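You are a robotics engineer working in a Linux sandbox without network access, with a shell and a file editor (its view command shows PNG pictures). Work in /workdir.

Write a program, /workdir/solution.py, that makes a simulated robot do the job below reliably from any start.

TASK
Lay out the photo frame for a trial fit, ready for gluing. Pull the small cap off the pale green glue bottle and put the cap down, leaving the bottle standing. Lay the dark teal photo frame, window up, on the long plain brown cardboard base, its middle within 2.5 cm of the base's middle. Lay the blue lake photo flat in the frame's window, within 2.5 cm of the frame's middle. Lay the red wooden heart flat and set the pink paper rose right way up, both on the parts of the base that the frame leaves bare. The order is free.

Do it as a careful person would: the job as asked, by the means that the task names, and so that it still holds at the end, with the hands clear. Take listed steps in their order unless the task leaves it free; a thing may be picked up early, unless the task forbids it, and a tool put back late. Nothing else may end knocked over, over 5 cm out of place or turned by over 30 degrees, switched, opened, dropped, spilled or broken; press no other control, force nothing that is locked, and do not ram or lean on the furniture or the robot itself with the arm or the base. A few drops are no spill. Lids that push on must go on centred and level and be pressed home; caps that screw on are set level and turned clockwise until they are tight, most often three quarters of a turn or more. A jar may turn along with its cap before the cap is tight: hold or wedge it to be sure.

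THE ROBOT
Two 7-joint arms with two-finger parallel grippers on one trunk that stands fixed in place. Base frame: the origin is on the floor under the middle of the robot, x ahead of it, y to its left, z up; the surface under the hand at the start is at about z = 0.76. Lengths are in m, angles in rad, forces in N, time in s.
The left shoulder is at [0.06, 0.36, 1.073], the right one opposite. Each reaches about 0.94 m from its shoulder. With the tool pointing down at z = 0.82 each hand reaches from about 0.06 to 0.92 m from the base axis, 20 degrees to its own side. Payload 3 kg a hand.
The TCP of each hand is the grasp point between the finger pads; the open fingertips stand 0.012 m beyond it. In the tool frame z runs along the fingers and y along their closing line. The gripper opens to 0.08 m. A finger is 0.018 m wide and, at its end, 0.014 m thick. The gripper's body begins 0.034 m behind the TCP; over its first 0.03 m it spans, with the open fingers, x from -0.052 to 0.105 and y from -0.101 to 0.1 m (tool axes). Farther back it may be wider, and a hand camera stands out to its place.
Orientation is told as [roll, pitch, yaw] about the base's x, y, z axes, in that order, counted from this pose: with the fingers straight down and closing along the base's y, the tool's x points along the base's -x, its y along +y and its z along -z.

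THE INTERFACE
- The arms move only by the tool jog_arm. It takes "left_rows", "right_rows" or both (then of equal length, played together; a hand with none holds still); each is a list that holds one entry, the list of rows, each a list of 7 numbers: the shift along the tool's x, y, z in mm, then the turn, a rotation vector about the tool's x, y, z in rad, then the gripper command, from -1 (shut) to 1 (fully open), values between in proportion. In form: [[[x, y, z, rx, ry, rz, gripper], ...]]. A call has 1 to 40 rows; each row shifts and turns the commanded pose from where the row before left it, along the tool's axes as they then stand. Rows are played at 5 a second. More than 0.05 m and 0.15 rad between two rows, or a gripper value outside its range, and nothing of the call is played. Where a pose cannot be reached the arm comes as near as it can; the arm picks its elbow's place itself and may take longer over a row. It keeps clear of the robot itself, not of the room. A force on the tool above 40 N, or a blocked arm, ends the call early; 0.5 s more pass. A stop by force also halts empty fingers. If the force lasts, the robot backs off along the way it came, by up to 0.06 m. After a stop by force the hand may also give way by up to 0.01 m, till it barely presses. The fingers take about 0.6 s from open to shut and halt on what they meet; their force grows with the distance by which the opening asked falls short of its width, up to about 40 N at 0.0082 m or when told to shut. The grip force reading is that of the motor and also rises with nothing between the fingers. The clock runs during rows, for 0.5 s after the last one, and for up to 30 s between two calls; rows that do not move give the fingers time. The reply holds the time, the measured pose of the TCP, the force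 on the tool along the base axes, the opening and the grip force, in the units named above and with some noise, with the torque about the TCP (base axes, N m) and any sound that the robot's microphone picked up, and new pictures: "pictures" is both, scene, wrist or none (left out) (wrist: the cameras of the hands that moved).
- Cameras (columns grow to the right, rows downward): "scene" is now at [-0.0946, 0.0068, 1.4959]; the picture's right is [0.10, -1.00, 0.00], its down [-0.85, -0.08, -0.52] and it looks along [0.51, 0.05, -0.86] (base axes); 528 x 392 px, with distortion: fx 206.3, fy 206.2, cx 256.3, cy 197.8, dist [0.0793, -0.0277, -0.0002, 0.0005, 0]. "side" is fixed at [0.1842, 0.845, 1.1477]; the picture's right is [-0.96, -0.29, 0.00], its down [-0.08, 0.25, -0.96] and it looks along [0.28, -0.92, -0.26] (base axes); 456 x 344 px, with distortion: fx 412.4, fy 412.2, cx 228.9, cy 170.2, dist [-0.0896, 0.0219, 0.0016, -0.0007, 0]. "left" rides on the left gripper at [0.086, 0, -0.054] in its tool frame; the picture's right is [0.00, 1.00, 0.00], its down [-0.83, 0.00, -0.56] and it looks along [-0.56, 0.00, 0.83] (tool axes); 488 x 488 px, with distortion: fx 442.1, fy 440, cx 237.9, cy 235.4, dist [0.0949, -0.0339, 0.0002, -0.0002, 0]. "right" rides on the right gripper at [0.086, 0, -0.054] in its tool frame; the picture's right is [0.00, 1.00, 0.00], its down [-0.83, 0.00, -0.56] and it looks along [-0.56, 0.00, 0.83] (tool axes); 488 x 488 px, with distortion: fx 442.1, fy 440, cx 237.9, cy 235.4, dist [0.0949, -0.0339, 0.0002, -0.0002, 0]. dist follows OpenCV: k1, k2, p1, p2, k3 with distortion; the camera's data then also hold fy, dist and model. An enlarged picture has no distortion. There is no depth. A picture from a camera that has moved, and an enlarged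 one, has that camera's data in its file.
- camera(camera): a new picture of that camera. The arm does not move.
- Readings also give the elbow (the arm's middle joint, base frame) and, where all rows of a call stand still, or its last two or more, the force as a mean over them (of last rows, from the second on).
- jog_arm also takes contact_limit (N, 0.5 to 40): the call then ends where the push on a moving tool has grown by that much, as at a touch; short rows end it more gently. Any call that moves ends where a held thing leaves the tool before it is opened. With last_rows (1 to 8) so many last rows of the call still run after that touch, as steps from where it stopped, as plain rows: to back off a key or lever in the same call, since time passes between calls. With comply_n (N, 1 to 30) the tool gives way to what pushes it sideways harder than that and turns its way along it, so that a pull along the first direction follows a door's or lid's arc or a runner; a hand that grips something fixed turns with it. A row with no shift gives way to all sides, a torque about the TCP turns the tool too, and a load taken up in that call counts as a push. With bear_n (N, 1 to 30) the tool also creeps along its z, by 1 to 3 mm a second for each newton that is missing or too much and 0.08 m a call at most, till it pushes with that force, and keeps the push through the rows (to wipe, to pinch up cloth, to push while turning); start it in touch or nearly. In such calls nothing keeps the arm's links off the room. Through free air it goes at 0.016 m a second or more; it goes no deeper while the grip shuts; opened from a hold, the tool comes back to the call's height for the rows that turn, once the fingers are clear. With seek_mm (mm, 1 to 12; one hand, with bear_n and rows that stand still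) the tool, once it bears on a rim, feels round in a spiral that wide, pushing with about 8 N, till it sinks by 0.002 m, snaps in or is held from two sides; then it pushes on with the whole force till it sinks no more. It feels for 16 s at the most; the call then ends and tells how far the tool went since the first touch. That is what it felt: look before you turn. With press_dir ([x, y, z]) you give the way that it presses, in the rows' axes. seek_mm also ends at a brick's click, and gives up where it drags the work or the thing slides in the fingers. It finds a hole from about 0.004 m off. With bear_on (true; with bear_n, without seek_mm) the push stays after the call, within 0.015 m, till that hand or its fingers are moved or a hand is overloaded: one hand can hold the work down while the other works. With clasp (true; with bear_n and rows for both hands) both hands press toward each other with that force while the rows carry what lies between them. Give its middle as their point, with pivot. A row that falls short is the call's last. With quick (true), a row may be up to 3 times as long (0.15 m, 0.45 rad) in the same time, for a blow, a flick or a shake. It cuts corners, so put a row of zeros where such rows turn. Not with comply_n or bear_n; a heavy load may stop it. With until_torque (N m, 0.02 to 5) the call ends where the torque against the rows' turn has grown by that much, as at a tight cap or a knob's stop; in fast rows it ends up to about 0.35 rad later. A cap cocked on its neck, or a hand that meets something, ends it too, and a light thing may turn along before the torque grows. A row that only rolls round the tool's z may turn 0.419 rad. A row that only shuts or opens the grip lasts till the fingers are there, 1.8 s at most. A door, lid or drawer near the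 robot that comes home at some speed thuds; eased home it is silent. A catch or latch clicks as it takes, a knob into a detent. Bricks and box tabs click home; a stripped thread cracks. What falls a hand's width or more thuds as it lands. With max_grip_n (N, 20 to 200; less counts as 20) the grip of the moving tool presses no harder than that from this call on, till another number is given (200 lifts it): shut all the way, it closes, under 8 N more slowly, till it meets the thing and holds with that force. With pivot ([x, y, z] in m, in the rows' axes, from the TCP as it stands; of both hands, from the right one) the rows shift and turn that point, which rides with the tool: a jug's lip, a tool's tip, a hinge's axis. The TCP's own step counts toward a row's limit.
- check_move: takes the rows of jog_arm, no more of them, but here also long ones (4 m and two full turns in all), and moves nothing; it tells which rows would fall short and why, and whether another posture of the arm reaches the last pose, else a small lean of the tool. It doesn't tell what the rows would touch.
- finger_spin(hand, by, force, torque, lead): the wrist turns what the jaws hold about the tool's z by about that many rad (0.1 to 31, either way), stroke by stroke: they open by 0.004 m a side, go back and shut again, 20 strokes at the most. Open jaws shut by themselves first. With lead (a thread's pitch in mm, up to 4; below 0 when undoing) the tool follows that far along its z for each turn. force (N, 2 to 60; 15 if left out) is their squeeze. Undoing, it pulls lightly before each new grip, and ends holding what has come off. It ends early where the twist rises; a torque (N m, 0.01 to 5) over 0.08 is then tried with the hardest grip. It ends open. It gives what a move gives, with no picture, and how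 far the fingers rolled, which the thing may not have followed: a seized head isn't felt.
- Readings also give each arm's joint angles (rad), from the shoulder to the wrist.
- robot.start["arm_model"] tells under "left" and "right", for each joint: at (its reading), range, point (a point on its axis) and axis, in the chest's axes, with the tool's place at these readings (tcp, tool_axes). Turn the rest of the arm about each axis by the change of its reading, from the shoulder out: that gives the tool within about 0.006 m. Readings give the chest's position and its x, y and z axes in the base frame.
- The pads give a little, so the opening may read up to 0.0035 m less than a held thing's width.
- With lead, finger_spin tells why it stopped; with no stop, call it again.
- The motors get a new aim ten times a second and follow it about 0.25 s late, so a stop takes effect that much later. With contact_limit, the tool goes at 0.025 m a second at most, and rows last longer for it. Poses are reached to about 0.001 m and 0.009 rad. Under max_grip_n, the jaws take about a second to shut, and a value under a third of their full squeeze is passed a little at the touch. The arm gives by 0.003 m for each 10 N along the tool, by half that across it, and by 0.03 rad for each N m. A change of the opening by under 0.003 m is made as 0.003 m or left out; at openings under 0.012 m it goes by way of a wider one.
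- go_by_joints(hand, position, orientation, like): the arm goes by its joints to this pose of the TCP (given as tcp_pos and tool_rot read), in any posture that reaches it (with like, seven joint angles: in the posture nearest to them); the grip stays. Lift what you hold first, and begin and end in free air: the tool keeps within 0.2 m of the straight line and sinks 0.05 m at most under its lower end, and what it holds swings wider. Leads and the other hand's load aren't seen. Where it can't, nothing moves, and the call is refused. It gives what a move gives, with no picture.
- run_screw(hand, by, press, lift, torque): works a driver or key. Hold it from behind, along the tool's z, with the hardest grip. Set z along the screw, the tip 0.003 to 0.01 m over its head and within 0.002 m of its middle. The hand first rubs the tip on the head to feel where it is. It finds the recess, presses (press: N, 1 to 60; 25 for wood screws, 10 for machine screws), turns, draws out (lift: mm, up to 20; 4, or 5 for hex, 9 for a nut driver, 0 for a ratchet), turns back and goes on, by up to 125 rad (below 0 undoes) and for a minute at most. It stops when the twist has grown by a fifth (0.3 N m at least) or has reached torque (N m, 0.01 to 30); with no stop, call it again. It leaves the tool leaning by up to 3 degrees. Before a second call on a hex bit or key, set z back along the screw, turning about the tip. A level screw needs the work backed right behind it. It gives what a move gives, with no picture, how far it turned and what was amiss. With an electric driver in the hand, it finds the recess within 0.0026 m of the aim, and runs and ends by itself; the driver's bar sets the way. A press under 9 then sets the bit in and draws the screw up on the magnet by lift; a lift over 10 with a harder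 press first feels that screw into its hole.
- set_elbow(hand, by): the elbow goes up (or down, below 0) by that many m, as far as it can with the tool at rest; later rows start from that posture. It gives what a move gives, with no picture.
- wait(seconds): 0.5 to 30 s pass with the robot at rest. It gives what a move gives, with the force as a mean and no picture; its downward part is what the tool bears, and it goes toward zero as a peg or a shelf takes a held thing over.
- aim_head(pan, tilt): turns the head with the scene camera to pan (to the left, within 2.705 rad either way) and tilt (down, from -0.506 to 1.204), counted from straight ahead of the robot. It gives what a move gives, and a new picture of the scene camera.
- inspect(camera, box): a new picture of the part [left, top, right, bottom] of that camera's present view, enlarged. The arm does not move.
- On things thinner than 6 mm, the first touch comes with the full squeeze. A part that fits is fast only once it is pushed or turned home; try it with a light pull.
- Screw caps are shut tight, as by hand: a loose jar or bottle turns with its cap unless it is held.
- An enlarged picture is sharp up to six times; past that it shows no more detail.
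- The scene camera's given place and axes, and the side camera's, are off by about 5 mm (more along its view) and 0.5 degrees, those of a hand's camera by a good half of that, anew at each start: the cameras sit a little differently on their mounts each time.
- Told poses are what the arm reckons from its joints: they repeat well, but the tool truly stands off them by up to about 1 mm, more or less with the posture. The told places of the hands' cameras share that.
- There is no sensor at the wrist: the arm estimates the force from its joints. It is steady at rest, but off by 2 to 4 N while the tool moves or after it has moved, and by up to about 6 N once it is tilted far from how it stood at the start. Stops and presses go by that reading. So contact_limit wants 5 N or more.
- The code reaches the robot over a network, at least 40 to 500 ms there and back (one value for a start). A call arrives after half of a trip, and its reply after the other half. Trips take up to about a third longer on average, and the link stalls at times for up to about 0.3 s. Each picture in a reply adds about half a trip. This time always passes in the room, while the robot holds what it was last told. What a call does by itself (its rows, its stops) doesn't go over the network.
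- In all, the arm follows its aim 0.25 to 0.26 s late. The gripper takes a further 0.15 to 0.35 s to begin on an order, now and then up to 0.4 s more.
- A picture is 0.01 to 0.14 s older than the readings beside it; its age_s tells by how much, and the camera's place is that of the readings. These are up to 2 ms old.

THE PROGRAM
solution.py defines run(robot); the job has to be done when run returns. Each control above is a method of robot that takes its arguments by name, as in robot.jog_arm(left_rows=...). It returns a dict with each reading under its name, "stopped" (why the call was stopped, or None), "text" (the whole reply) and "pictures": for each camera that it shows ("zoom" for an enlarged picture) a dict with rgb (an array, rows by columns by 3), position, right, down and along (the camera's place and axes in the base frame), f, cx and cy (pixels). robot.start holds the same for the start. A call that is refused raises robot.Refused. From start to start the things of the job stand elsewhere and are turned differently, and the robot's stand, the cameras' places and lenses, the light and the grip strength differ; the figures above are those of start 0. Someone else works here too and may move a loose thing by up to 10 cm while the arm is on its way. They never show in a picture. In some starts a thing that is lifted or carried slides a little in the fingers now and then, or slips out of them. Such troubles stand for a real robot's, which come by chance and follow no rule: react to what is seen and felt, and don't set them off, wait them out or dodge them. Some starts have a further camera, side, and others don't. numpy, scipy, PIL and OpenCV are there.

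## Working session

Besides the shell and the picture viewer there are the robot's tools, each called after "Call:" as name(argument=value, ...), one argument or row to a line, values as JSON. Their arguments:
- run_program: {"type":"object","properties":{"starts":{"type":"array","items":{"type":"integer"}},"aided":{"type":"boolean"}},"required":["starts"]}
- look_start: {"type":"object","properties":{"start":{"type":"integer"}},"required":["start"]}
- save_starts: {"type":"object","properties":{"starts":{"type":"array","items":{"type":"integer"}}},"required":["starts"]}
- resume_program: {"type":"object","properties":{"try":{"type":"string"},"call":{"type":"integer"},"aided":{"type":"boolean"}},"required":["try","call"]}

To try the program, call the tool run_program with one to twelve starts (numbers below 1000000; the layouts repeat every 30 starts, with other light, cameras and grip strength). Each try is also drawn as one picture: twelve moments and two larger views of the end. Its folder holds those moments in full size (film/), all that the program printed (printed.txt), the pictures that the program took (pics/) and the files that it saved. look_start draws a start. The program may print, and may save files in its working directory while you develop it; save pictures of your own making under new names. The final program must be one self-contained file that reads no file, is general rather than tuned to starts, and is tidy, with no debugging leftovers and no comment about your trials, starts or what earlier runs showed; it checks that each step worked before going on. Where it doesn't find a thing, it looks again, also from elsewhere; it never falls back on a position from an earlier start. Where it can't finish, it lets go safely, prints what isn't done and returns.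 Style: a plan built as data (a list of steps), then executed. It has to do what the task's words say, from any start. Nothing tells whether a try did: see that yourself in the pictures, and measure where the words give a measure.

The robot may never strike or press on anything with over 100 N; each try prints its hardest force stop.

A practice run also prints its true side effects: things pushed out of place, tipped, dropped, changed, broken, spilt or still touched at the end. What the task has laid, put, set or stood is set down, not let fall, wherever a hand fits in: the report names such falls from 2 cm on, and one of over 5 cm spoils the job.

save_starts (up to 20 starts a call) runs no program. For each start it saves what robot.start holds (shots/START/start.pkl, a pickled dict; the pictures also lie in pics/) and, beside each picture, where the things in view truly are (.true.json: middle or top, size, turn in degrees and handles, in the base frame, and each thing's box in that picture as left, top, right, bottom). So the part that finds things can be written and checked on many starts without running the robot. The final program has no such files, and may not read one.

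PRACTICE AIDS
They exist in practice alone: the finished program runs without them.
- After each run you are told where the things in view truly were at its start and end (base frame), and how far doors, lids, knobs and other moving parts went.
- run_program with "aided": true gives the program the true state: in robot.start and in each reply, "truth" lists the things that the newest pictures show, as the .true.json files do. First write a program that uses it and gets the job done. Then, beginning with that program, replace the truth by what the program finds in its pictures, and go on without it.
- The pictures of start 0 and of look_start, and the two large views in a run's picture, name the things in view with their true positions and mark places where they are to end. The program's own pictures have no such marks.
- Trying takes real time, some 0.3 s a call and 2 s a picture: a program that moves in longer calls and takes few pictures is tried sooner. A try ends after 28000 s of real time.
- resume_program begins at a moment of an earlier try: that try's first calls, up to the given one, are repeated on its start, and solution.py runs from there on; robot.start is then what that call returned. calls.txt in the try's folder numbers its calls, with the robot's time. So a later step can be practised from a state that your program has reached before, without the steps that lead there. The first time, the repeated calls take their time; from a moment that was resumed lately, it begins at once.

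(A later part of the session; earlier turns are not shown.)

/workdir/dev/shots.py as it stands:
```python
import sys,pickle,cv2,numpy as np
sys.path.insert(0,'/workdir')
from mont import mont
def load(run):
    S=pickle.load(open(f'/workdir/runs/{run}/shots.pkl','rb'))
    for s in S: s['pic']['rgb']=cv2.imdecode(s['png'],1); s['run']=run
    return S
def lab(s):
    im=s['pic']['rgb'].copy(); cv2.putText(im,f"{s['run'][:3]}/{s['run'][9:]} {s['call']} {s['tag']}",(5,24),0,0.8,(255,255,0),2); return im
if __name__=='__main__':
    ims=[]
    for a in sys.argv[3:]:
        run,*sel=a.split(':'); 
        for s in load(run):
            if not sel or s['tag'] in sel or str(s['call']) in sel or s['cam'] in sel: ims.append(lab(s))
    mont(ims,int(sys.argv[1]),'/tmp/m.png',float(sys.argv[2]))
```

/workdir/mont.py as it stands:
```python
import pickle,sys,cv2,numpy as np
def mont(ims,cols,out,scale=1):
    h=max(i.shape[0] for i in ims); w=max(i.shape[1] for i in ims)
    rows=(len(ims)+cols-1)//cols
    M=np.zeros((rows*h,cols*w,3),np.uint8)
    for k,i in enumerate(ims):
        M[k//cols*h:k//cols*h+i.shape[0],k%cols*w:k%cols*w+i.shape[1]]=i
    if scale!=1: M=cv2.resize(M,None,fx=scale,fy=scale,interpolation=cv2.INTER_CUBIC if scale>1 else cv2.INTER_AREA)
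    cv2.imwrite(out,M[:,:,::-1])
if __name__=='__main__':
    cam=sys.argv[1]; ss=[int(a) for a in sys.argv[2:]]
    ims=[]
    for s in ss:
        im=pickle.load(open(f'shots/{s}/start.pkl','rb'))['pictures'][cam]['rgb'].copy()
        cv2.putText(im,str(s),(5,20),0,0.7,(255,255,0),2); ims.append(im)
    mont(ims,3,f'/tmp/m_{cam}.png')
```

Call:
run_program(
  starts=[2,3,5,6,8,12],
  aided=true,
)

```text
start 2: the program ran to its end; ended at 540 s after 249 calls; force stops 0; side effects: none; picture: runs/014_start2/film.png
truly, at the start (base frame, m): glue bottle middle [0.859, 0.038, 0.824], turned -29.0 degrees; photo frame middle [0.469, 0.002, 0.765], turned -90.0 degrees; cardboard base top [0.644, -0.196, 0.77], turned -172.0 degrees; lake photo middle [0.75, -0.01, 0.761], its own corners [[0.698, 0.016, 0.76], [0.706, -0.048, 0.76], [0.802, -0.036, 0.76], [0.794, 0.027, 0.76]], 100% lying open; wooden heart middle [0.817, -0.244, 0.762], turned -131.0 degrees; cardboard base middle [0.644, -0.194, 0.765], turned -168.0 degrees; rolled paper rose middle [0.549, -0.397, 0.766], turned 6.0 degrees; glue bottle cap middle [0.859, 0.038, 0.88], turned -29.0 degrees; green paper sheet middle [0.8, -0.518, 0.762], its own corners [[0.691, -0.373, 0.761], [0.699, -0.668, 0.77], [0.909, -0.662, 0.774], [0.901, -0.367, 0.761]], 100% lying open; cardboard dress cut-out middle [0.805, 0.285, 0.762], turned -85.0 degrees
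truly, at the end (base frame, m): glue bottle middle [0.842, 0.041, 0.824], turned -33.0 degrees; photo frame middle [0.643, -0.192, 0.775], turned -84.0 degrees; cardboard base top [0.645, -0.196, 0.77], turned -172.0 degrees; lake photo middle [0.642, -0.191, 0.775], its own corners [[0.693, -0.218, 0.774], [0.686, -0.154, 0.774], [0.59, -0.165, 0.774], [0.597, -0.229, 0.774]], 100% lying open; wooden heart middle [0.631, -0.107, 0.772], turned -138.0 degrees; cardboard base middle [0.645, -0.194, 0.765], turned -168.0 degrees; rolled paper rose middle [0.656, -0.278, 0.776], turned 8.0 degrees; glue bottle cap middle [0.453, 0.27, 0.771], turned -67.0 degrees
truly, parts that move: printer power key slides from 0 (shut) to 2 (open) mm: -0 at the start, -0 to -0 on the way, -0 at the end; printer print key slides from 0 (shut) to 2 (open) mm: -0 at the start, -0 to -0 on the way, -0 at the end; printer lid turns from 0 (shut) to 105 (open) degrees: -0 at the start, -0 to -0 on the way, -0 at the end; glue gun stand turns from 0 (shut) to 95 (open) degrees: 0.2 at the start, 0.2 to 0.2 on the way, 0.2 at the end
Trying to lay the frame on the base: the right hand did not get there: stopped in row 17 (right hand): the held thing left the tool; the commanded pose is now the measured one.
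PRESS CHECK FAILED ['photo'] [0. 0. 0.]
Trying to stand the bottle back in its place: the bottle does not show where it was stood.
Trying to stand the bottle back in its place: the bottle is no longer where it was seen.
Trying to stand the bottle back in its place: the bottle is no longer where it was seen.
Trying to stand the bottle back in its place: the bottle is no longer where it was seen.
Trying to stand the bottle back in its place: the bottle is no longer where it was seen.
Trying to stand the bottle back in its place: the bottle is no longer where it was seen.
Not done: stand the bottle back in its place.

start 3: the program ran to its end; ended at 411 s after 193 calls; force stops 0; side effects: none; picture: runs/014_start3/film.png
truly, at the start (base frame, m): glue bottle middle [0.661, 0.194, 0.824], turned -39.0 degrees; photo frame middle [0.508, -0.033, 0.765], turned -90.0 degrees; cardboard base top [0.63, -0.26, 0.77], turned -4.0 degrees; lake photo middle [0.75, -0.11, 0.761], its own corners [[0.698, -0.084, 0.76], [0.706, -0.148, 0.76], [0.802, -0.136, 0.76], [0.794, -0.073, 0.76]], 100% lying open; wooden heart middle [0.841, -0.278, 0.762], turned 83.0 degrees; cardboard base middle [0.629, -0.262, 0.765], turned 0.0 degrees; rolled paper rose middle [0.594, -0.463, 0.766], turned 120.0 degrees; glue bottle cap middle [0.661, 0.194, 0.88], turned -39.0 degrees; cardboard dress cut-out middle [0.805, 0.185, 0.762], turned -85.0 degrees; green paper sheet middle [0.8, -0.618, 0.762], its own corners [[0.691, -0.473, 0.761], [0.699, -0.768, 0.77], [0.909, -0.762, 0.774], [0.901, -0.467, 0.761]], 100% lying open; cardboard strut middle [0.85, 0.26, 0.762], turned -102.0 degrees; poppies photo middle [0.725, 0.41, 0.762], its own corners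 [[0.682, 0.449, 0.76], [0.672, 0.386, 0.76], [0.768, 0.371, 0.76], [0.778, 0.434, 0.76]], 100% lying open; masking tape roll middle [0.93, -0.3, 0.769], turned -90.0 degrees
truly, at the end (base frame, m): glue bottle middle [0.661, 0.195, 0.824], turned -39.0 degrees; photo frame middle [0.633, -0.26, 0.775], turned -96.0 degrees; cardboard base top [0.63, -0.26, 0.77], turned -4.0 degrees; lake photo middle [0.628, -0.261, 0.775], its own corners [[0.583, -0.224, 0.774], [0.576, -0.288, 0.774], [0.672, -0.298, 0.774], [0.679, -0.235, 0.774]], 100% lying open; wooden heart middle [0.638, -0.174, 0.772], turned 13.0 degrees; cardboard base middle [0.629, -0.262, 0.765], turned 0.0 degrees; rolled paper rose middle [0.622, -0.346, 0.776], turned 121.0 degrees; glue bottle cap middle [0.452, 0.269, 0.771], turned -83.0 degrees
truly, parts that move: printer power key slides from 0 (shut) to 2 (open) mm: -0 at the start, -0 to -0 on the way, -0 at the end; printer print key slides from 0 (shut) to 2 (open) mm: -0 at the start, -0 to -0 on the way, -0 at the end
PRESS CHECK FAILED ['photo'] [0. 0. 0.]
PRESS CHECK FAILED ['photo'] [0. 0. 0.]
PRESS CHECK FAILED ['photo'] [0. 0. 0.]
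Trying to stand the bottle back in its place: the bottle does not show where it was stood.
Trying to stand the bottle back in its place: the bottle is no longer where it was seen.
Trying to stand the bottle back in its place: the bottle is no longer where it was seen.
Trying to stand the bottle back in its place: the bottle is no longer where it was seen.
Trying to stand the bottle back in its place: the bottle is no longer where it was seen.
Trying to stand the bottle back in its place: the bottle is no longer where it was seen.
Not done: stand the bottle back in its place.

start 5: the program ran to its end; ended at 251 s after 118 calls; force stops 0; side effects: none; picture: runs/014_start5/film.png
truly, at the start (base frame, m): glue bottle middle [0.687, 0.16, 0.824], turned 105.0 degrees; photo frame middle [0.513, -0.051, 0.765], turned -90.0 degrees; cardboard base top [0.71, -0.234, 0.77], turned -75.0 degrees; lake photo middle [0.8, -0.06, 0.761], its own corners [[0.748, -0.034, 0.76], [0.756, -0.098, 0.76], [0.852, -0.086, 0.76], [0.844, -0.022, 0.76]], 100% lying open; wooden heart middle [0.831, -0.379, 0.762], turned -63.0 degrees; cardboard base middle [0.708, -0.234, 0.765], turned -71.0 degrees; rolled paper rose middle [0.538, -0.293, 0.766], turned 153.0 degrees; glue bottle cap middle [0.687, 0.16, 0.88], turned 105.0 degrees; cardboard dress cut-out middle [0.855, 0.235, 0.762], turned -85.0 degrees
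truly, at the end (base frame, m): glue bottle middle [0.688, 0.161, 0.824], turned 105.0 degrees; photo frame middle [0.712, -0.235, 0.775], turned -167.0 degrees; cardboard base top [0.71, -0.234, 0.77], turned -75.0 degrees; lake photo middle [0.711, -0.239, 0.776], its own corners [[0.732, -0.185, 0.774], [0.67, -0.198, 0.774], [0.691, -0.293, 0.774], [0.753, -0.279, 0.774]], 100% lying open; wooden heart middle [0.792, -0.214, 0.772], turned -119.0 degrees; cardboard base middle [0.708, -0.234, 0.765], turned -71.0 degrees; rolled paper rose middle [0.607, -0.259, 0.776], turned 145.0 degrees
truly, parts that move: printer power key slides from 0 (shut) to 2 (open) mm: -0 at the start, -0 to -0 on the way, -0 at the end; printer print key slides from 0 (shut) to 2 (open) mm: -0 at the start, -0 to -0 on the way, -0 at the end
Trying to set the rose on the base: the right hand did not get there: stopped in row 9 (right hand): the held thing left the tool; the commanded pose is now the measured one.
Trying to take the hands clear: the right hand did not get there: it fell short.
All done.

start 6: the program ran to its end; ended at 282 s after 150 calls; force stops 0; side effects: none; picture: runs/014_start6/film.png
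truly, at the start (base frame, m): glue bottle middle [0.759, 0.309, 0.824], turned -31.0 degrees; photo frame middle [0.507, -0.017, 0.765], turned -90.0 degrees; cardboard base top [0.68, -0.21, 0.77], turned -4.0 degrees; lake photo middle [0.8, -0.06, 0.761], its own corners [[0.748, -0.034, 0.76], [0.756, -0.098, 0.76], [0.852, -0.086, 0.76], [0.844, -0.023, 0.76]], 100% lying open; wooden heart middle [0.853, -0.257, 0.762], turned 104.0 degrees; cardboard base middle [0.679, -0.212, 0.765], turned 0.0 degrees; rolled paper rose middle [0.584, -0.239, 0.766], turned 56.0 degrees; glue bottle cap middle [0.759, 0.309, 0.88], turned -31.0 degrees; cardboard dress cut-out middle [0.855, 0.235, 0.762], turned -85.0 degrees; poppies photo middle [0.775, 0.46, 0.762], its own corners [[0.732, 0.499, 0.76], [0.722, 0.436, 0.76], [0.818, 0.421, 0.76], [0.828, 0.484, 0.76]], 100% lying open
truly, at the end (base frame, m): glue bottle middle [0.76, 0.31, 0.824], turned -31.0 degrees; photo frame middle [0.684, -0.214, 0.775], turned 85.0 degrees; cardboard base top [0.68, -0.21, 0.77], turned -4.0 degrees; lake photo middle [0.684, -0.213, 0.775], its own corners [[0.638, -0.177, 0.774], [0.632, -0.241, 0.774], [0.729, -0.249, 0.774], [0.735, -0.186, 0.774]], 100% lying open; wooden heart middle [0.687, -0.128, 0.772], turned 110.0 degrees; cardboard base middle [0.679, -0.212, 0.765], turned 0.0 degrees; rolled paper rose middle [0.672, -0.295, 0.776], turned 53.0 degrees
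truly, parts that move: printer power key slides from 0 (shut) to 2 (open) mm: -0 at the start, -0 to -0 on the way, -0 at the end; printer print key slides from 0 (shut) to 2 (open) mm: -0 at the start, -0 to -0 on the way, -0 at the end
Trying to true the cameras: the right hand did not get there: it fell short.
Trying to lay the frame on the base: the frame is not in the fingers (opening 0.0000 m).
PRESS CHECK FAILED ['photo'] [0. 0. 0.]
PRESS CHECK FAILED ['photo'] [0. 0. 0.]
All done.

start 8: the program ran to its end; ended at 224 s after 111 calls; force stops 0; side effects: none; picture: runs/014_start8/film.png
truly, at the start (base frame, m): glue bottle middle [0.783, 0.173, 0.824], turned 68.0 degrees; photo frame middle [0.459, 0.106, 0.765], turned -90.0 degrees; cardboard base top [0.573, -0.179, 0.77], turned -102.0 degrees; lake photo middle [0.65, -0.01, 0.761], its own corners [[0.598, 0.016, 0.76], [0.606, -0.048, 0.76], [0.702, -0.036, 0.76], [0.694, 0.027, 0.76]], 100% lying open; wooden heart middle [0.744, -0.303, 0.762], turned 156.0 degrees; cardboard base middle [0.571, -0.178, 0.765], turned -99.0 degrees; rolled paper rose middle [0.503, -0.311, 0.766], turned -60.0 degrees; glue bottle cap middle [0.783, 0.173, 0.88], turned 68.0 degrees; masking tape roll middle [0.83, -0.2, 0.769], turned -90.0 degrees; cardboard dress cut-out middle [0.705, 0.285, 0.762], turned -85.0 degrees; cardboard strut middle [0.75, 0.36, 0.762], turned -102.0 degrees
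truly, at the end (base frame, m): glue bottle middle [0.782, 0.172, 0.824], turned 68.0 degrees; photo frame middle [0.577, -0.186, 0.775], turned 165.0 degrees; cardboard base top [0.573, -0.179, 0.77], turned -102.0 degrees; lake photo middle [0.579, -0.19, 0.779], its own corners [[0.622, -0.151, 0.781], [0.561, -0.135, 0.774], [0.537, -0.229, 0.774], [0.598, -0.245, 0.781]], 100% lying open; wooden heart middle [0.661, -0.202, 0.772], turned 96.0 degrees; cardboard base middle [0.571, -0.178, 0.765], turned -99.0 degrees; rolled paper rose middle [0.489, -0.16, 0.776], turned -61.0 degrees; glue bottle cap middle [0.452, 0.267, 0.771], turned 22.0 degrees; poppies photo middle [0.625, 0.51, 0.762], its own corners [[0.582, 0.549, 0.76], [0.572, 0.486, 0.76], [0.668, 0.471, 0.76], [0.678, 0.534, 0.76]], 100% lying open
truly, parts that move: printer power key slides from 0 (shut) to 2 (open) mm: -0 at the start, -0 to -0 on the way, -0 at the end; printer print key slides from 0 (shut) to 2 (open) mm: -0 at the start, -0 to -0 on the way, -0 at the end; glue gun stand turns from 0 (shut) to 95 (open) degrees: 0.2 at the start, 0.2 to 0.2 on the way, 0.2 at the end
Trying to lay the frame on the base: the right hand did not get there: stopped in row 2 (right hand): the held thing left the tool; the commanded pose is now the measured one.
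All done.

start 12: the program ran to its end; ended at 288 s after 118 calls; force stops 0; side effects: none; picture: runs/014_start12/film.png
truly, at the start (base frame, m): glue bottle middle [0.841, 0.007, 0.824], turned -130.0 degrees; photo frame middle [0.593, -0.071, 0.765], turned -90.0 degrees; cardboard base top [0.63, -0.26, 0.77], turned -4.0 degrees; lake photo middle [0.75, -0.11, 0.761], its own corners [[0.698, -0.084, 0.76], [0.706, -0.148, 0.76], [0.802, -0.136, 0.76], [0.794, -0.073, 0.76]], 100% lying open; wooden heart middle [0.769, -0.423, 0.762], turned 118.0 degrees; cardboard base middle [0.629, -0.262, 0.765], turned 0.0 degrees; rolled paper rose middle [0.414, -0.383, 0.766], turned 130.0 degrees; glue bottle cap middle [0.841, 0.007, 0.88], turned -130.0 degrees; cardboard dress cut-out middle [0.805, 0.185, 0.762], turned -85.0 degrees; poppies photo middle [0.725, 0.41, 0.762], its own corners [[0.682, 0.449, 0.76], [0.672, 0.386, 0.76], [0.768, 0.371, 0.76], [0.778, 0.434, 0.76]], 100% lying open; cardboard strut middle [0.85, 0.26, 0.762], turned -102.0 degrees
truly, at the end (base frame, m): glue bottle middle [0.84, 0.006, 0.824], turned -130.0 degrees; photo frame middle [0.632, -0.261, 0.775], turned -95.0 degrees; cardboard base top [0.63, -0.26, 0.77], turned -4.0 degrees; lake photo middle [0.635, -0.262, 0.775], its own corners [[0.589, -0.226, 0.774], [0.585, -0.29, 0.774], [0.682, -0.297, 0.774], [0.686, -0.233, 0.774]], 100% lying open; wooden heart middle [0.624, -0.348, 0.772], turned 122.0 degrees; cardboard base middle [0.629, -0.262, 0.765], turned 0.0 degrees; rolled paper rose middle [0.636, -0.177, 0.776], turned 127.0 degrees; glue bottle cap middle [0.45, 0.263, 0.771], turned -165.0 degrees
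truly, parts that move: printer power key slides from 0 (shut) to 2 (open) mm: -0 at the start, -0 to -0 on the way, -0 at the end; printer print key slides from 0 (shut) to 2 (open) mm: -0 at the start, -0 to -0 on the way, -0 at the end; glue gun stand turns from 0 (shut) to 95 (open) degrees: 0.2 at the start, 0.2 to 0.2 on the way, 0.2 at the end
PRESS CHECK FAILED ['photo'] [0. 0. 0.]
All done.
```

```bash
cd /workdir/runs; cat /tmp/mock_a.txt; grep -v "^  [0-9]" 014_start8/log.txt | cut -c1-130; grep -h "trued\|edge" 014*/log.txt
```

```text
35 sim 320s calls 177 pics 52 swings 4 lim 0.30 cpu 14s ['Trying to lay the photo in the window: no clear way for the right arm.', 'Trying to lay the photo in the window: no clear way for the right arm.', 'Trying to lay the photo in the window: no clear way fo
50 sim 211s calls 117 pics 26 swings 3 lim 0.19 cpu 9s ['Trying to lay the photo in the window: no clear way for the right arm.', 'Trying to lay the photo in the window: no clear way for the right arm.', 'Trying to lay the photo in the window: no clear way for
60 runs: sim 239.417 calls 110.7 swings 2.76667 at limit 5
STEP look over the table 0
 survey frame 0.91 [0.4538 0.1075 0.76  ] 0.0 err [-5.2  1.5  0. ] 0.0
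 survey base 0.89 [ 0.5645 -0.1711  0.76  ] 168.0 err [-6.5  6.9  0. ] 2.0
 survey photo 0.73 [ 0.6464 -0.0065  0.76  ] 6.0 err [-3.6  3.7  0. ] -0.8
 survey heart 0.87 [ 0.7331 -0.2971  0.76  ] 0.0 err [-10.9   5.9   0. ] 114.0
 survey rose 0.73 [ 0.4969 -0.3011  0.76  ] 0.0 err [-6.1  9.9  0. ] -0.0
 survey bottle 0.67 [0.7677 0.1724 0.76  ] 0.0 err [-15.3  -0.6   0. ] 0.0
STEP true the cameras 7
 see 10 frame 0.93 [0.4604 0.11   0.76  ] 0.2 err [1.4 4.  0. ] 0.2
 window [-0.9 -1.1] [1. 1. 1. 1.] 0.971 play -inf
 see 14 frame 0.93 [0.4578 0.1039 0.76  ] 0.4 err [-1.2 -2.1  0. ] 0.4
 window [-1.1 -1.1] [1. 1. 1. 1.] 0.977 play -inf
 trued [ 0.8 -1.4 -5.9] [ 5.4 -0.7  0. ]
STEP hold the bottle 14
 see 16 bottle 0.77 [0.7792 0.1737 0.76  ] 0.0 err [-3.8  0.7  0. ] 0.0
 see 18 bottle 0.80 [0.7786 0.1765 0.76  ] 0.0 err [-4.4  3.5  0. ] 0.0
 see 20 bottle 0.96 [0.7812 0.1735 0.76  ] 0.0 err [-1.8  0.5  0. ] 0.0
STEP pull the cap off and put it down 25
 see 27 bottle 0.76 [0.5038 0.2968 0.76  ] 0.0 err [-0.2 -1.2  0. ] 0.0
STEP lay the frame on the base 37
 see 39 base 0.89 [ 0.5749 -0.1813  0.76  ] 166.3 err [ 3.9 -3.3  0. ] 0.3
 see 41 frame 0.94 [0.4599 0.1062 0.76  ] 0.3 err [0.9 0.2 0. ] 0.3
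 window [-1.4 -0.8] [1. 1. 1. 1.] 0.999 play -inf
PRINT Trying to lay the frame on the base: the right hand did not get there: stopped in row 2 (right hand): the held thing left th
STEP lay the photo in the window 49
 edge 0.2744 -> 0.2727
 see 53 photo 0.59 [ 0.6502 -0.0093  0.76  ] 7.2 err [0.2 1.  0. ] 0.3
 see 58 photo 0.48 [ 0.6489 -0.0097  0.76  ] 6.9 err [-1.1 -0.2  0. ] -0.2
 see 63 frame 0.93 [ 0.579  -0.1855  0.77  ] 255.6 err [2.  0.5 0. ] 0.6
 window [-1.7 -1.1] [0.9 1.  0.9 1. ] 1.004 play -inf
 see 65 photo 0.48 [0.29   0.0182 0.76  ] 0.2 err [0.5 0.9 1. ] -0.1
 see 76 frame 0.64 [ 0.5785 -0.1861  0.77  ] 255.6 err [ 1.5 -0.1  0. ] 0.6
 see 76 photo 0.54 [ 0.5799 -0.1877  0.774 ] -103.8 err [0.4 2.3 0. ] 0.5
 window [-1.7 -1.1] [0.9 1.  0.9 1. ] 1.004 play -0.3
STEP lay the heart on the base 76
 see 78 heart 0.91 [ 0.7457 -0.3047  0.76  ] 243.0 err [ 1.7 -1.7  0. ] -3.0
 see 90 frame 0.59 [ 0.5774 -0.1851  0.77  ] 255.2 err [0.4 0.9 0. ] 0.2
 see 90 base 0.66 [ 0.5716 -0.1793  0.76  ] 166.4 err [ 0.6 -1.3  0. ] 0.4
 see 90 heart 0.88 [ 0.6596 -0.2017  0.77  ] 186.0 err [-1.4  0.3  0. ] 0.0
STEP set the rose on the base 90
 see 92 rose 0.81 [ 0.5046 -0.3121  0.76  ] 0.0 err [ 1.6 -1.1  0. ] -0.0
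 see 103 frame 0.58 [ 0.5772 -0.1852  0.77  ] 255.2 err [0.2 0.8 0. ] 0.2
 see 103 base 0.63 [ 0.5714 -0.1795  0.76  ] 166.3 err [ 0.4 -1.5  0. ] 0.3
 see 103 heart 0.88 [ 0.6595 -0.2019  0.77  ] 186.0 err [-1.5  0.1  0. ] 0.0
 see 103 rose 0.78 [ 0.4904 -0.1607  0.77  ] 0.0 err [ 1.4 -0.7  0. ] -0.0
STEP stand the bottle back in its place 103
 see 109 bottle 0.38 [0.7879 0.1646 0.76  ] 0.0 err [ 5.9 -7.4  0. ] 0.0
STEP take the hands clear 109
PRINT All done.
 trued [-3.   1.9  1.4] [-4.2  4.8  0. ]
 edge 0.3723 -> 0.3713
 trued [1.4 0.8 2. ] [3.3 1.5 0. ]
 edge 0.3728 -> 0.3725
 trued [ 0.3 -0.8 -2.8] [10.6 -4.8  0. ]
 edge 0.3737 -> 0.3707
 trued [ 0.4 -3.4 -4.6] [11.6 -4.5  0. ]
 edge 0.4221 -> 0.4224
 trued [-1.7  3.9 -0.1] [ 3.7 -2.   0. ]
 edge 0.4263 -> 0.4226
 trued [ 0.8 -1.4 -5.9] [ 5.4 -0.7  0. ]
 edge 0.2744 -> 0.2727
```

```bash
cd /workdir/runs; grep -h -B3 -A1 "fell short" 014_start[56]/log.txt | cut -c1-170; for s in 2 3 5 6 12; do echo == $s; sed -n '/STEP lay the photo/,/STEP [sl]/p' 014_start$s/log.txt | grep -v "^  [0-9]" | cut -c1-110 | grep -v "STEP\|PRESS"; done; grep -h "see.*bottle" 014_start3/log.txt | cut -c1-100 | head -12
```

```text
 see 114 bottle 0.36 [0.6951 0.1524 0.76  ] 0.0 err [ 7.1 -8.6  0. ] -0.0
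STEP take the hands clear 114
  115 t=240.2 jog r n=23 p=[0.53, -0.3442, 1.0545] F=[0.0, 0.9, -1.9] op=0.02 
PRINT Trying to take the hands clear: the right hand did not get there: it fell short.
  116 t=245.6 go_ r n=0 p=[0.4206, -0.4499, 1.1502] F=[1.5, 0.5, -1.8] op=0.02 
--
 see 10 frame 0.92 [ 0.5034 -0.0154  0.76  ] 0.2 err [-3.6  1.6  0. ] 0.2
 window [-0.5 -1.2] [1. 1. 1. 1.] 0.994 play -inf
  11 t=16.9 jog r n=23 p=[0.506, 0.0267, 0.9259] F=[1.2, 0.9, 0.5] op=0.08 
PRINT Trying to true the cameras: the right hand did not get there: it fell short.
  12 t=18.3 jog r n=4 p=[0.5062, 0.0258, 0.9701] F=[0.0, 0.6, -1.8] op=0.08 
== 2
 edge 0.3728 -> 0.3725
 see 69 photo 0.66 [ 0.752  -0.0095  0.76  ] 6.9 err [2.  0.8 0. ] 0.1
 see 74 photo 0.28 [ 0.7515 -0.0087  0.76  ] 6.8 err [1.5 0.8 0. ] -0.3
 see 79 frame 0.92 [ 0.6426 -0.1918  0.77  ] 6.8 err [0.6 0.2 0. ] -0.2
 window [-0.6 -0.9] [1.  1.  1.  0.9] 1.008 play -inf
 see 81 photo 0.63 [0.387  0.0211 0.76  ] 0.3 err [1.5 0.8 1. ] 0.6
 see 92 frame 0.65 [ 0.6425 -0.1919  0.77  ] 6.8 err [0.5 0.1 0. ] -0.2
 see 92 photo 0.48 NONE
 window [-0.6 -0.9] [1.  1.  1.  0.9] 1.008 play -inf
 see 94 frame 0.62 [ 0.6428 -0.1921  0.77  ] 6.9 err [ 0.8 -0.1  0. ] -0.1
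 see 94 photo 0.50 NONE
 window [-0.6 -0.9] [1.  1.  1.  0.9] 1.008 play -inf
 see 96 frame 0.59 [ 0.6427 -0.1918  0.77  ] 6.9 err [0.7 0.2 0. ] -0.1
 window [-1.3  1. ] [1.  1.  1.  0.8] 0.989 play -inf
 survey photo 0.75 [ 0.6409 -0.1947  0.774 ] 6.0 err [5.9 1.3 0. ] -1.1
 see 105 photo 0.36 NONE
 see 107 photo 0.37 NONE
 survey photo 0.75 [ 0.6409 -0.1947  0.774 ] 6.0 err [5.9 1.3 0. ] -1.1
 see 117 photo 0.53 NONE
 see 121 photo 0.39 NONE
 survey photo 0.29 [ 0.6961 -0.182   0.78  ] 12.0 err [61.1 14.   6. ] 4.9
 see 131 photo 0.60 NONE
 see 133 photo 0.31 [ 0.634  -0.1961  0.774 ] 6.7 err [-1.  -0.1  0. ] -0.4
 see 135 photo 0.38 [ 0.635 -0.196  0.774] 7.1 err [-0. -0.  0.] -0.1
 see 140 photo 0.21 NONE
 see 144 frame 0.57 [ 0.6428 -0.192   0.77  ] 6.8 err [ 0.8 -0.   0. ] -0.2
 see 144 photo 0.44 [ 0.6405 -0.1915  0.774 ] 6.6 err [-0.5  0.   0. ] 0.1
 window [-1.3  1. ] [1.  1.  1.  0.8] 0.989 play 2.7
== 3
 edge 0.3737 -> 0.3707
 see 53 photo 0.71 [ 0.7482 -0.1105  0.76  ] 7.1 err [-1.8 -0.2  0. ] 0.3
 see 58 photo 0.50 NONE
 see 63 frame 0.95 [ 0.6291 -0.2591  0.77  ] -5.6 err [-0.9  0.9  0. ] -0.6
 window [-1.3 -0.6] [0.9 1.  1.  1. ] 1.006 play -inf
 see 65 photo 0.53 [0.3859 0.0236 0.76  ] -0.5 err [-2.1 -0.9  1. ] 0.1
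 see 80 frame 0.64 [ 0.6317 -0.2602  0.77  ] -5.9 err [-1.3 -0.2  0. ] 0.1
 see 80 photo 0.61 [ 0.6394 -0.2568  0.774 ] -5.7 err [2.7 1.2 0. ] -0.4
 window [-1.3 -0.6] [0.9 1.  1.  1. ] 1.006 play -1.9
 see 82 photo 0.53 [ 0.6393 -0.2582  0.774 ] -5.6 err [ 2.5 -0.2  0. ] -0.3
 see 87 photo 0.30 NONE
 see 91 frame 0.65 [ 0.6307 -0.2608  0.77  ] -6.1 err [-2.3 -0.8  0. ] -0.1
 see 91 photo 0.48 [ 0.6278 -0.2642  0.774 ] -5.2 err [ 0.1 -0.7  0. ] 0.2
 window [-1.3 -0.6] [0.9 1.  1.  1. ] 1.006 play -0.9
 see 93 photo 0.50 [ 0.6281 -0.264   0.774 ] -5.2 err [ 0.4 -0.5  0. ] 0.1
 see 98 photo 0.33 NONE
 see 102 frame 0.65 [ 0.6309 -0.2606  0.77  ] -6.1 err [-2.1 -0.6  0. ] -0.1
 see 102 photo 0.55 [ 0.6278 -0.262   0.774 ] -6.1 err [ 0.3 -0.7  0. ] 0.2
 window [-1.3 -0.6] [0.9 1.  1.  1. ] 1.006 play 1.9
== 5
 edge 0.4221 -> 0.4224
 see 59 photo 0.66 [ 0.7997 -0.0595  0.76  ] 6.8 err [-0.3  0.5  0. ] -0.3
 see 64 photo 0.53 [ 0.8048 -0.0572  0.76  ] 6.6 err [4.  2.3 0. ] -0.5
 see 69 frame 0.95 [ 0.7126 -0.2352  0.77  ] -77.8 err [ 0.6 -0.2  0. ] -0.8
 window [-2.  -1.1] [0.9 1.  1.  1. ] 1.0 play -inf
 see 71 photo 0.42 [0.4399 0.0188 0.76  ] 0.5 err [0.4 1.3 1. ] -0.1
 see 83 frame 0.66 [ 0.7127 -0.235   0.77  ] -77.8 err [ 0.7 -0.   0. ] -0.8
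 see 83 photo 0.54 [ 0.7118 -0.2386  0.774 ] -77.8 err [0.3 0.1 0. ] -0.4
 window [-2.  -1.1] [0.9 1.  1.  1. ] 1.0 play 1.7
== 6
 edge 0.4263 -> 0.4226
 see 92 photo 0.65 [ 0.8001 -0.0611  0.76  ] 6.9 err [ 0.1 -0.9  0. ] 0.0
 see 97 photo 0.53 NONE
 see 102 frame 0.97 [ 0.6859 -0.2131  0.77  ] -185.3 err [ 1.9 -0.1  0. ] -0.3
 window [-0.7 -1.5] [0.9 1.  1.  1. ] 1.0 play -inf
 see 104 photo 0.46 [0.4402 0.0204 0.76  ] -0.0 err [0.4 0.4 1. ] -0.0
 see 115 frame 0.59 [ 0.6864 -0.2141  0.77  ] -185.2 err [ 2.4 -1.1  0. ] -0.2
 see 115 photo 0.31 NONE
 window [-0.7 -1.5] [0.9 1.  1.  1. ] 1.0 play -inf
 see 117 frame 0.63 [ 0.6862 -0.2136  0.77  ] -185.1 err [ 2.2 -0.6  0. ] -0.1
 see 117 photo 0.58 [ 0.695  -0.2105  0.774 ] -5.0 err [2.8 0.5 0. ] -0.3
 window [-0.7 -1.5] [0.9 1.  1.  1. ] 1.0 play -0.9
 see 119 photo 0.45 [ 0.6954 -0.2108  0.774 ] -5.0 err [3.2 0.2 0. ] -0.2
 see 124 photo 0.01 NONE
 see 128 frame 0.64 [ 0.6858 -0.2139  0.77  ] -185.1 err [1.8 0.1 0. ] -0.1
 see 128 photo 0.59 [ 0.6866 -0.2134  0.774 ] -5.4 err [ 3.1 -0.1  0. ] -0.4
 window [-0.7 -1.5] [0.9 1.  1.  1. ] 1.0 play 1.8
== 12
 edge 0.3723 -> 0.3713
 see 54 photo 0.53 [ 0.7482 -0.1106  0.76  ] 7.1 err [-1.8 -0.4  0. ] 0.3
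 see 59 photo 0.50 NONE
 see 64 frame 0.89 [ 0.6317 -0.2614  0.77  ] -4.3 err [-0.3 -0.4  0. ] 0.7
 window [-1.5 -1. ] [0.9 1.  1.  1. ] 1.001 play -inf
 see 66 photo 0.50 [0.3871 0.0197 0.76  ] 0.3 err [-1.1 -0.3  1. ] 0.3
 see 81 frame 0.64 [ 0.6316 -0.2616  0.77  ] -4.0 err [-0.4 -0.6  0. ] 1.0
 see 81 photo 0.53 [ 0.6345 -0.2614  0.774 ] -3.8 err [-1.   0.1  0. ] 0.3
 window [-1.5 -1. ] [0.9 1.  1.  1. ] 1.001 play 1.4
 see 14 bottle 0.81 [0.6604 0.1959 0.76  ] 0.0 err [-0.6  1.9  0. ] -0.0
 see 16 bottle 0.73 [0.6605 0.1958 0.76  ] 0.0 err [-0.5  1.8  0. ] -0.0
 see 18 bottle 0.85 [0.6614 0.195  0.76  ] 0.0 err [0.4 1.  0. ] -0.0
 see 25 bottle 0.76 [0.503  0.2972 0.76  ] 0.0 err [-1.  -1.8 -1. ] -0.0
 see 134 bottle 0.35 NONE
 see 145 bottle 0.82 [0.6624 0.1944 0.76  ] 0.0 err [ 1.4 -0.6  0. ] -0.0
 see 147 bottle 0.34 NONE
 see 156 bottle 0.80 [0.6624 0.1945 0.76  ] 0.0 err [ 1.4 -0.5  0. ] -0.0
 see 158 bottle 0.35 NONE
 see 167 bottle 0.82 [0.6623 0.1946 0.76  ] 0.0 err [ 1.3 -0.4  0. ] -0.0
 see 169 bottle 0.34 NONE
 see 178 bottle 0.81 [0.6625 0.1944 0.76  ] 0.0 err [ 1.5 -0.6  0. ] -0.0
```

```bash
cd /workdir/dev; python3 shots.py 5 0.7 014_start8:76 014_start2:92:94:105:131:140 014_start3:58:80:134 014_start6:97:115:124 014_start12:59 014_start5:64:114
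```

```text
(no output)
```

View /tmp/m.png

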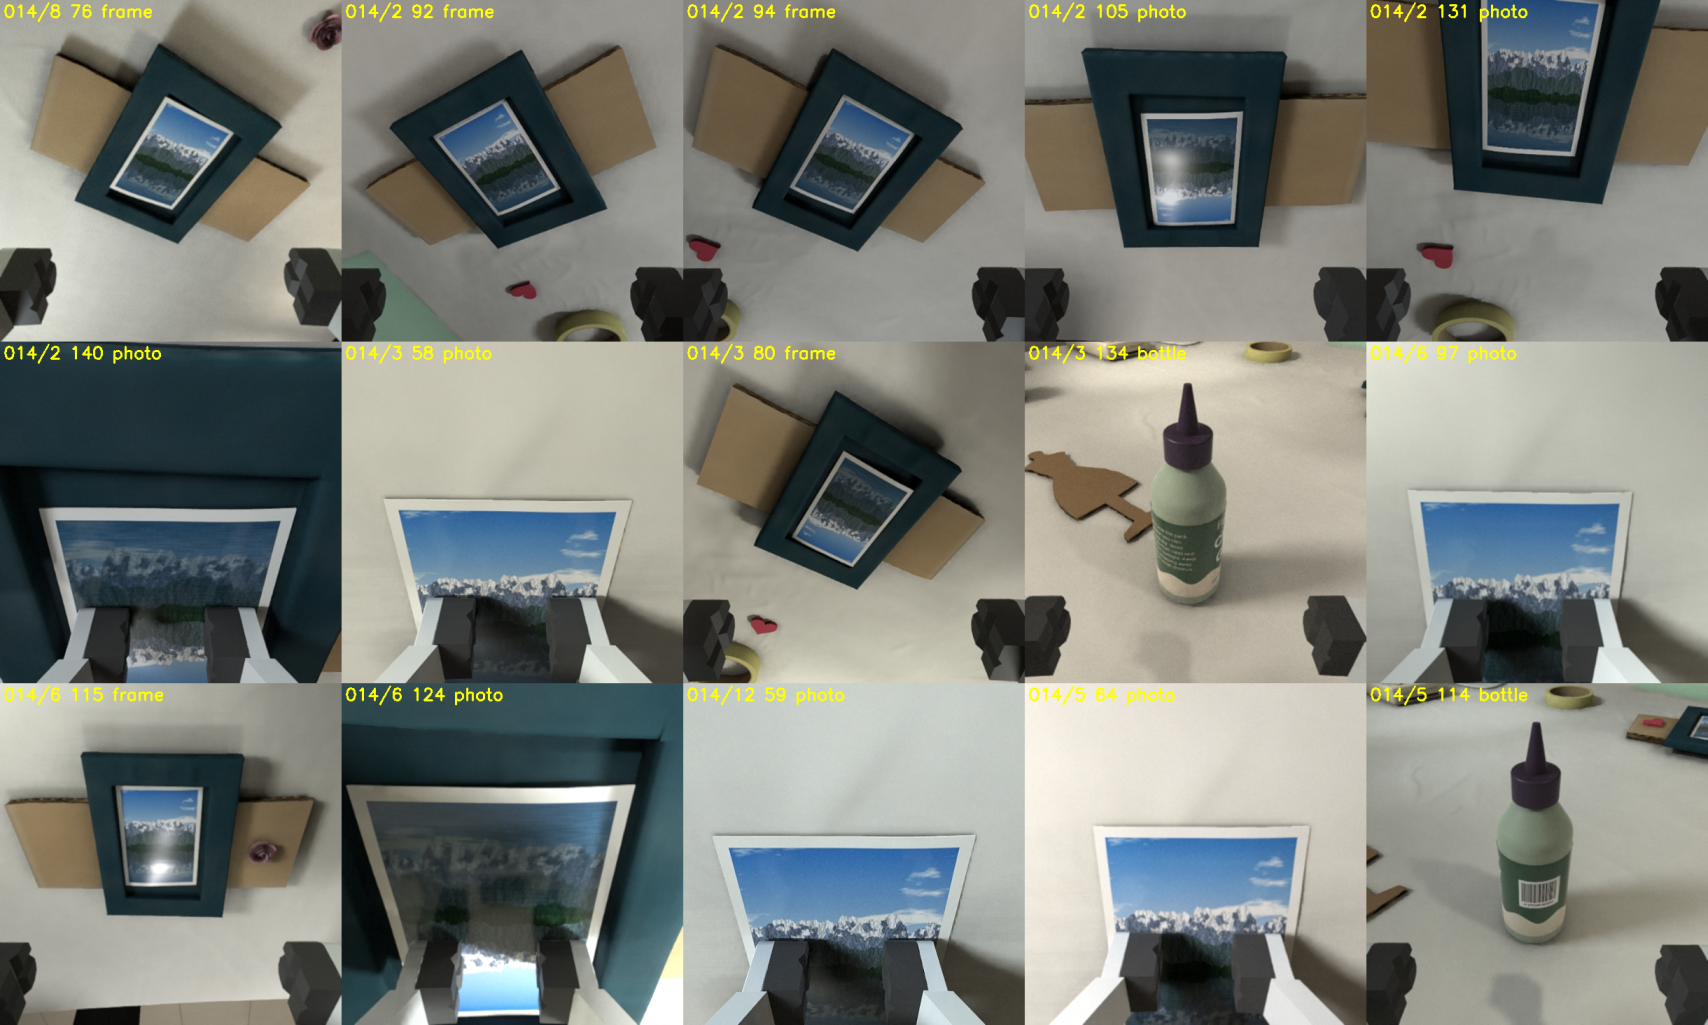

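```bash
cd /workdir/runs; for s in 2 5 8; do grep -B3 -A4 "PRINT.*held thing" 014_start$s/log.txt | cut -c1-150; echo; done; grep -B9 -A12 "PRINT.*not in the fingers" 014_start6/log.txt | cut -c1-130; grep -h "stopped" 014*/log.txt | grep -v "held thing" | cut -c1-150 | sed -n '1,14p'; grep -h survey 014*/log.txt | awk '{a[$2]=a[$2]" "$3} END{for(k in a)print k,a[k]}'
```

```text
  43 t=102.6 jog r n=17 p=[0.4689, -0.0429, 0.7781] F=[0.9, -1.1, 0.0] op=0.0395 
  44 t=105.3 jog r n=4 p=[0.4692, -0.0428, 0.7773] F=[0.1, -1.0, 0.7] op=0.0187 
  45 t=109.5 jog r n=21 p=[0.6073, -0.1935, 0.8071] F=[0.5, -0.8, 0.4] op=0.0099 stopped in row 17 (right hand): the held thing left the tool; the com
PRINT Trying to lay the frame on the base: the right hand did not get there: stopped in row 17 (right hand): the held thing left the tool; the command
  46 t=111.2 jog r n=4 p=[0.6073, -0.1935, 0.8071] F=[0.3, -1.1, 0.3] op=0.0 
  47 t=113.0 jog r n=2 p=[0.6073, -0.1935, 0.8071] F=[0.6, -1.1, 0.3] op=0.02 
  48 t=116.1 jog r n=11 p=[0.6077, -0.1935, 0.9701] F=[0.4, -0.2, 0.0] op=0.02 
  49 t=118.8 jog r n=9 p=[0.7022, -0.2964, 1.0093] F=[0.1, 1.0, 0.6] op=0.0801 

  103 t=211.8 jog r n=1 p=[0.5389, -0.2927, 0.7737] F=[1.8, 0.3, -1.4] op=0.0429 
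  104 t=214.0 jog r n=4 p=[0.5389, -0.2927, 0.7736] F=[1.9, 0.2, -1.4] op=0.0231 
  105 t=216.7 jog r n=9 p=[0.6265, -0.2533, 0.8019] F=[0.3, -0.3, -0.4] op=0.0021 stopped in row 9 (right hand): the held thing left the tool; the com
PRINT Trying to set the rose on the base: the right hand did not get there: stopped in row 9 (right hand): the held thing left the tool; the commanded
  106 t=218.1 jog r n=4 p=[0.6265, -0.2532, 0.8019] F=[0.7, 0.5, -0.6] op=0.0 
  107 t=219.5 jog r n=2 p=[0.6265, -0.2532, 0.8019] F=[0.8, 0.5, -0.6] op=0.02 
  108 t=222.6 jog r n=12 p=[0.6263, -0.2532, 0.97] F=[1.1, 1.1, -2.0] op=0.02 
STEP stand the bottle back in its place 108

  44 t=87.0 jog r n=4 p=[0.4601, 0.062, 0.7774] F=[-0.1, -0.7, 0.4] op=0.0187 
  45 t=91.6 jog r n=20 p=[0.5317, -0.1707, 0.8081] F=[1.1, 0.7, 0.1] op=0.0185 
  46 t=92.8 jog r n=2 p=[0.5315, -0.1709, 0.7981] F=[1.2, -0.4, -0.7] op=0.0119 stopped in row 2 (right hand): the held thing left the tool; the comma
PRINT Trying to lay the frame on the base: the right hand did not get there: stopped in row 2 (right hand): the held thing left the tool; the commande
  47 t=94.2 jog r n=4 p=[0.5315, -0.1709, 0.7981] F=[1.2, -0.3, -0.7] op=0.0004 
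  48 t=95.5 jog r n=2 p=[0.5315, -0.1709, 0.7981] F=[1.2, -0.3, -0.6] op=0.0203 
  49 t=98.5 jog r n=12 p=[0.5324, -0.1711, 0.9699] F=[0.5, -0.2, 0.1] op=0.0203 
STEP lay the photo in the window 49

  61 t=106.0 jog r n=6 p=[0.4469, -0.0172, 0.9262] F=[-0.6, -0.2, 0.7] op=0.0798 
 see 62 frame 0.97 [ 0.5073 -0.0166  0.76  ] 0.1 err [0.3 0.4 0. ] 0.1
 window [-0.7 -1.2] [1.  1.  1.  0.9] 1.006 play -inf
  63 t=108.7 jog r n=9 p=[0.5074, -0.0611, 0.802] F=[0.9, -0.4, -0.3] op=0.0397 
  64 t=112.5 jog r n=17 p=[0.5075, -0.0609, 0.7824] F=[-0.3, -0.1, 1.7] op=0.0397 stopped in row 16 (right hand): the force on the
  65 t=113.3 jog r n=1 p=[0.5073, -0.0614, 0.785] F=[-1.1, 1.1, -0.3] op=0.0397 
  66 t=114.8 jog r n=5 p=[0.5072, -0.0599, 0.7823] F=[-1.2, 0.4, 1.0] op=0.0397 stopped in row 5 (right hand): the force on the to
  67 t=115.6 jog r n=1 p=[0.5074, -0.0614, 0.7846] F=[0.4, 2.0, -0.5] op=0.0397 
  68 t=118.4 jog r n=4 p=[0.5074, -0.0605, 0.7845] F=[0.4, 1.8, -1.1] op=0.0 
PRINT Trying to lay the frame on the base: the frame is not in the fingers (opening 0.0000 m).
  69 t=119.8 jog r n=4 p=[0.5074, -0.0605, 0.7845] F=[0.3, 1.8, -1.2] op=0.0 
  70 t=121.1 jog r n=2 p=[0.5074, -0.0605, 0.7845] F=[0.3, 1.8, -1.1] op=0.02 
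  71 t=124.3 jog r n=13 p=[0.5074, -0.0612, 0.97] F=[0.1, 0.0, -0.5] op=0.02 
  72 t=126.3 jog r n=4 p=[0.5829, -0.1545, 1.0078] F=[-1.6, 1.2, 0.4] op=0.0798 
 see 73 base 0.92 [ 0.6831 -0.2123  0.76  ] 85.1 err [ 4.1 -0.3  0. ] 0.1
 see 73 rose 0.91 [ 0.6737 -0.2957  0.77  ] 0.0 err [ 1.7 -0.7  0. ] 0.0
  74 t=128.4 jog r n=6 p=[0.4467, -0.0171, 0.9259] F=[-0.3, -0.2, -0.6] op=0.0798 
 see 75 frame 0.97 [ 0.533  -0.0688  0.76  ] 3.2 err [1.  1.2 0. ] 0.2
 window [-1.9 -1.1] [1. 1. 1. 1.] 1.008 play -inf
  76 t=129.8 jog r n=2 p=[0.4724, -0.0722, 0.9258] F=[-0.8, 1.6, -0.6] op=0.0798 
 see 77 frame 0.90 [ 0.5322 -0.0695  0.76  ] 3.0 err [0.2 0.5 0. ] -0.0
 window [-0.8 -1.1] [1.  1.  1.  0.9] 1.006 play -inf
  23 t=55.9 jog l n=8 p=[0.5019, 0.3004, 0.8296] F=[2.1, 1.6, 0.6] op=0.0378 stopped in row 8 (left hand): the force on the tool changed by as much as
  56 t=133.5 jog r n=17 p=[0.7549, -0.1095, 0.7737] F=[0.0, -0.6, 0.0] op=0.0235 stopped in row 14 (right hand): the force on the tool changed by as m
  58 t=136.7 jog r n=10 p=[0.7549, -0.1096, 0.774] F=[-0.5, -0.1, -0.1] op=0.0235 stopped in row 6 (right hand): the force on the tool changed by as m
  87 t=213.1 jog r n=16 p=[0.763, -0.4205, 0.7728] F=[-0.8, -2.5, 0.4] op=0.0502 stopped in row 16 (right hand): the force on the tool changed by as m
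  101 t=243.6 jog r n=16 p=[0.4129, -0.3834, 0.7726] F=[-1.5, -0.7, -1.1] op=0.0429 stopped in row 16 (right hand): the force on the tool changed by a
  54 t=131.1 jog r n=24 p=[0.5993, -0.1702, 0.7863] F=[0.2, -0.9, 0.6] op=0.0398 stopped in row 22 (right hand): the force on the tool changed by as m
  56 t=134.3 jog r n=8 p=[0.5994, -0.1699, 0.7864] F=[0.9, -0.6, 0.6] op=0.04 stopped in row 5 (right hand): the force on the tool changed by as much 
  71 t=167.9 jog r n=18 p=[0.7592, -0.0087, 0.7738] F=[0.0, 0.9, 1.0] op=0.0237 stopped in row 16 (right hand): the force on the tool changed by as mu
  73 t=171.7 jog r n=10 p=[0.7591, -0.0085, 0.7739] F=[-0.3, -0.2, 1.2] op=0.0237 stopped in row 8 (right hand): the force on the tool changed by as m
  137 t=310.6 jog r n=17 p=[0.6416, -0.1947, 0.7878] F=[-0.4, -1.1, 2.1] op=0.0239 stopped in row 13 (right hand): the force on the tool changed by as
  139 t=313.8 jog r n=10 p=[0.6412, -0.1944, 0.7879] F=[-0.3, -0.2, 0.8] op=0.0239 stopped in row 5 (right hand): the force on the tool changed by as 
  150 t=335.0 jog r n=16 p=[0.8229, -0.2441, 0.7728] F=[-0.7, -1.0, 1.3] op=0.0502 stopped in row 16 (right hand): the force on the tool changed by as
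  163 t=364.1 jog r n=16 p=[0.5511, -0.3979, 0.7727] F=[0.3, -0.3, -0.4] op=0.0429 stopped in row 16 (right hand): the force on the tool changed by as
  175 t=393.8 jog l n=12 p=[0.8615, 0.0381, 0.8427] F=[2.3, 1.3, -0.4] op=0.038 stopped in row 5 (left hand): the force on the tool changed by as much
rose  0.64 0.84 0.72 0.72 0.77 0.73
base  0.92 0.92 0.92 0.91 0.93 0.89
frame  0.94 0.94 0.94 0.90 0.95 0.91
photo  0.71 0.76 0.75 0.75 0.29 0.73 0.72 0.75 0.73
heart  0.93 0.93 0.90 0.95 0.93 0.87
bottle  0.62 0.82 0.49 0.51 0.51 0.51 0.51 0.68 0.58 0.58 0.60 0.58 0.60 0.73 0.84 0.67
```

```bash
cd /workdir/dev; python3 mock.py ../solution.py "[35,50]" v | grep -v "jog_arm\|go_by\|window" | cut -c1-110 | awk '/STEP lay the photo/{c=8} c&&c--'
```

```text
(no output)
```

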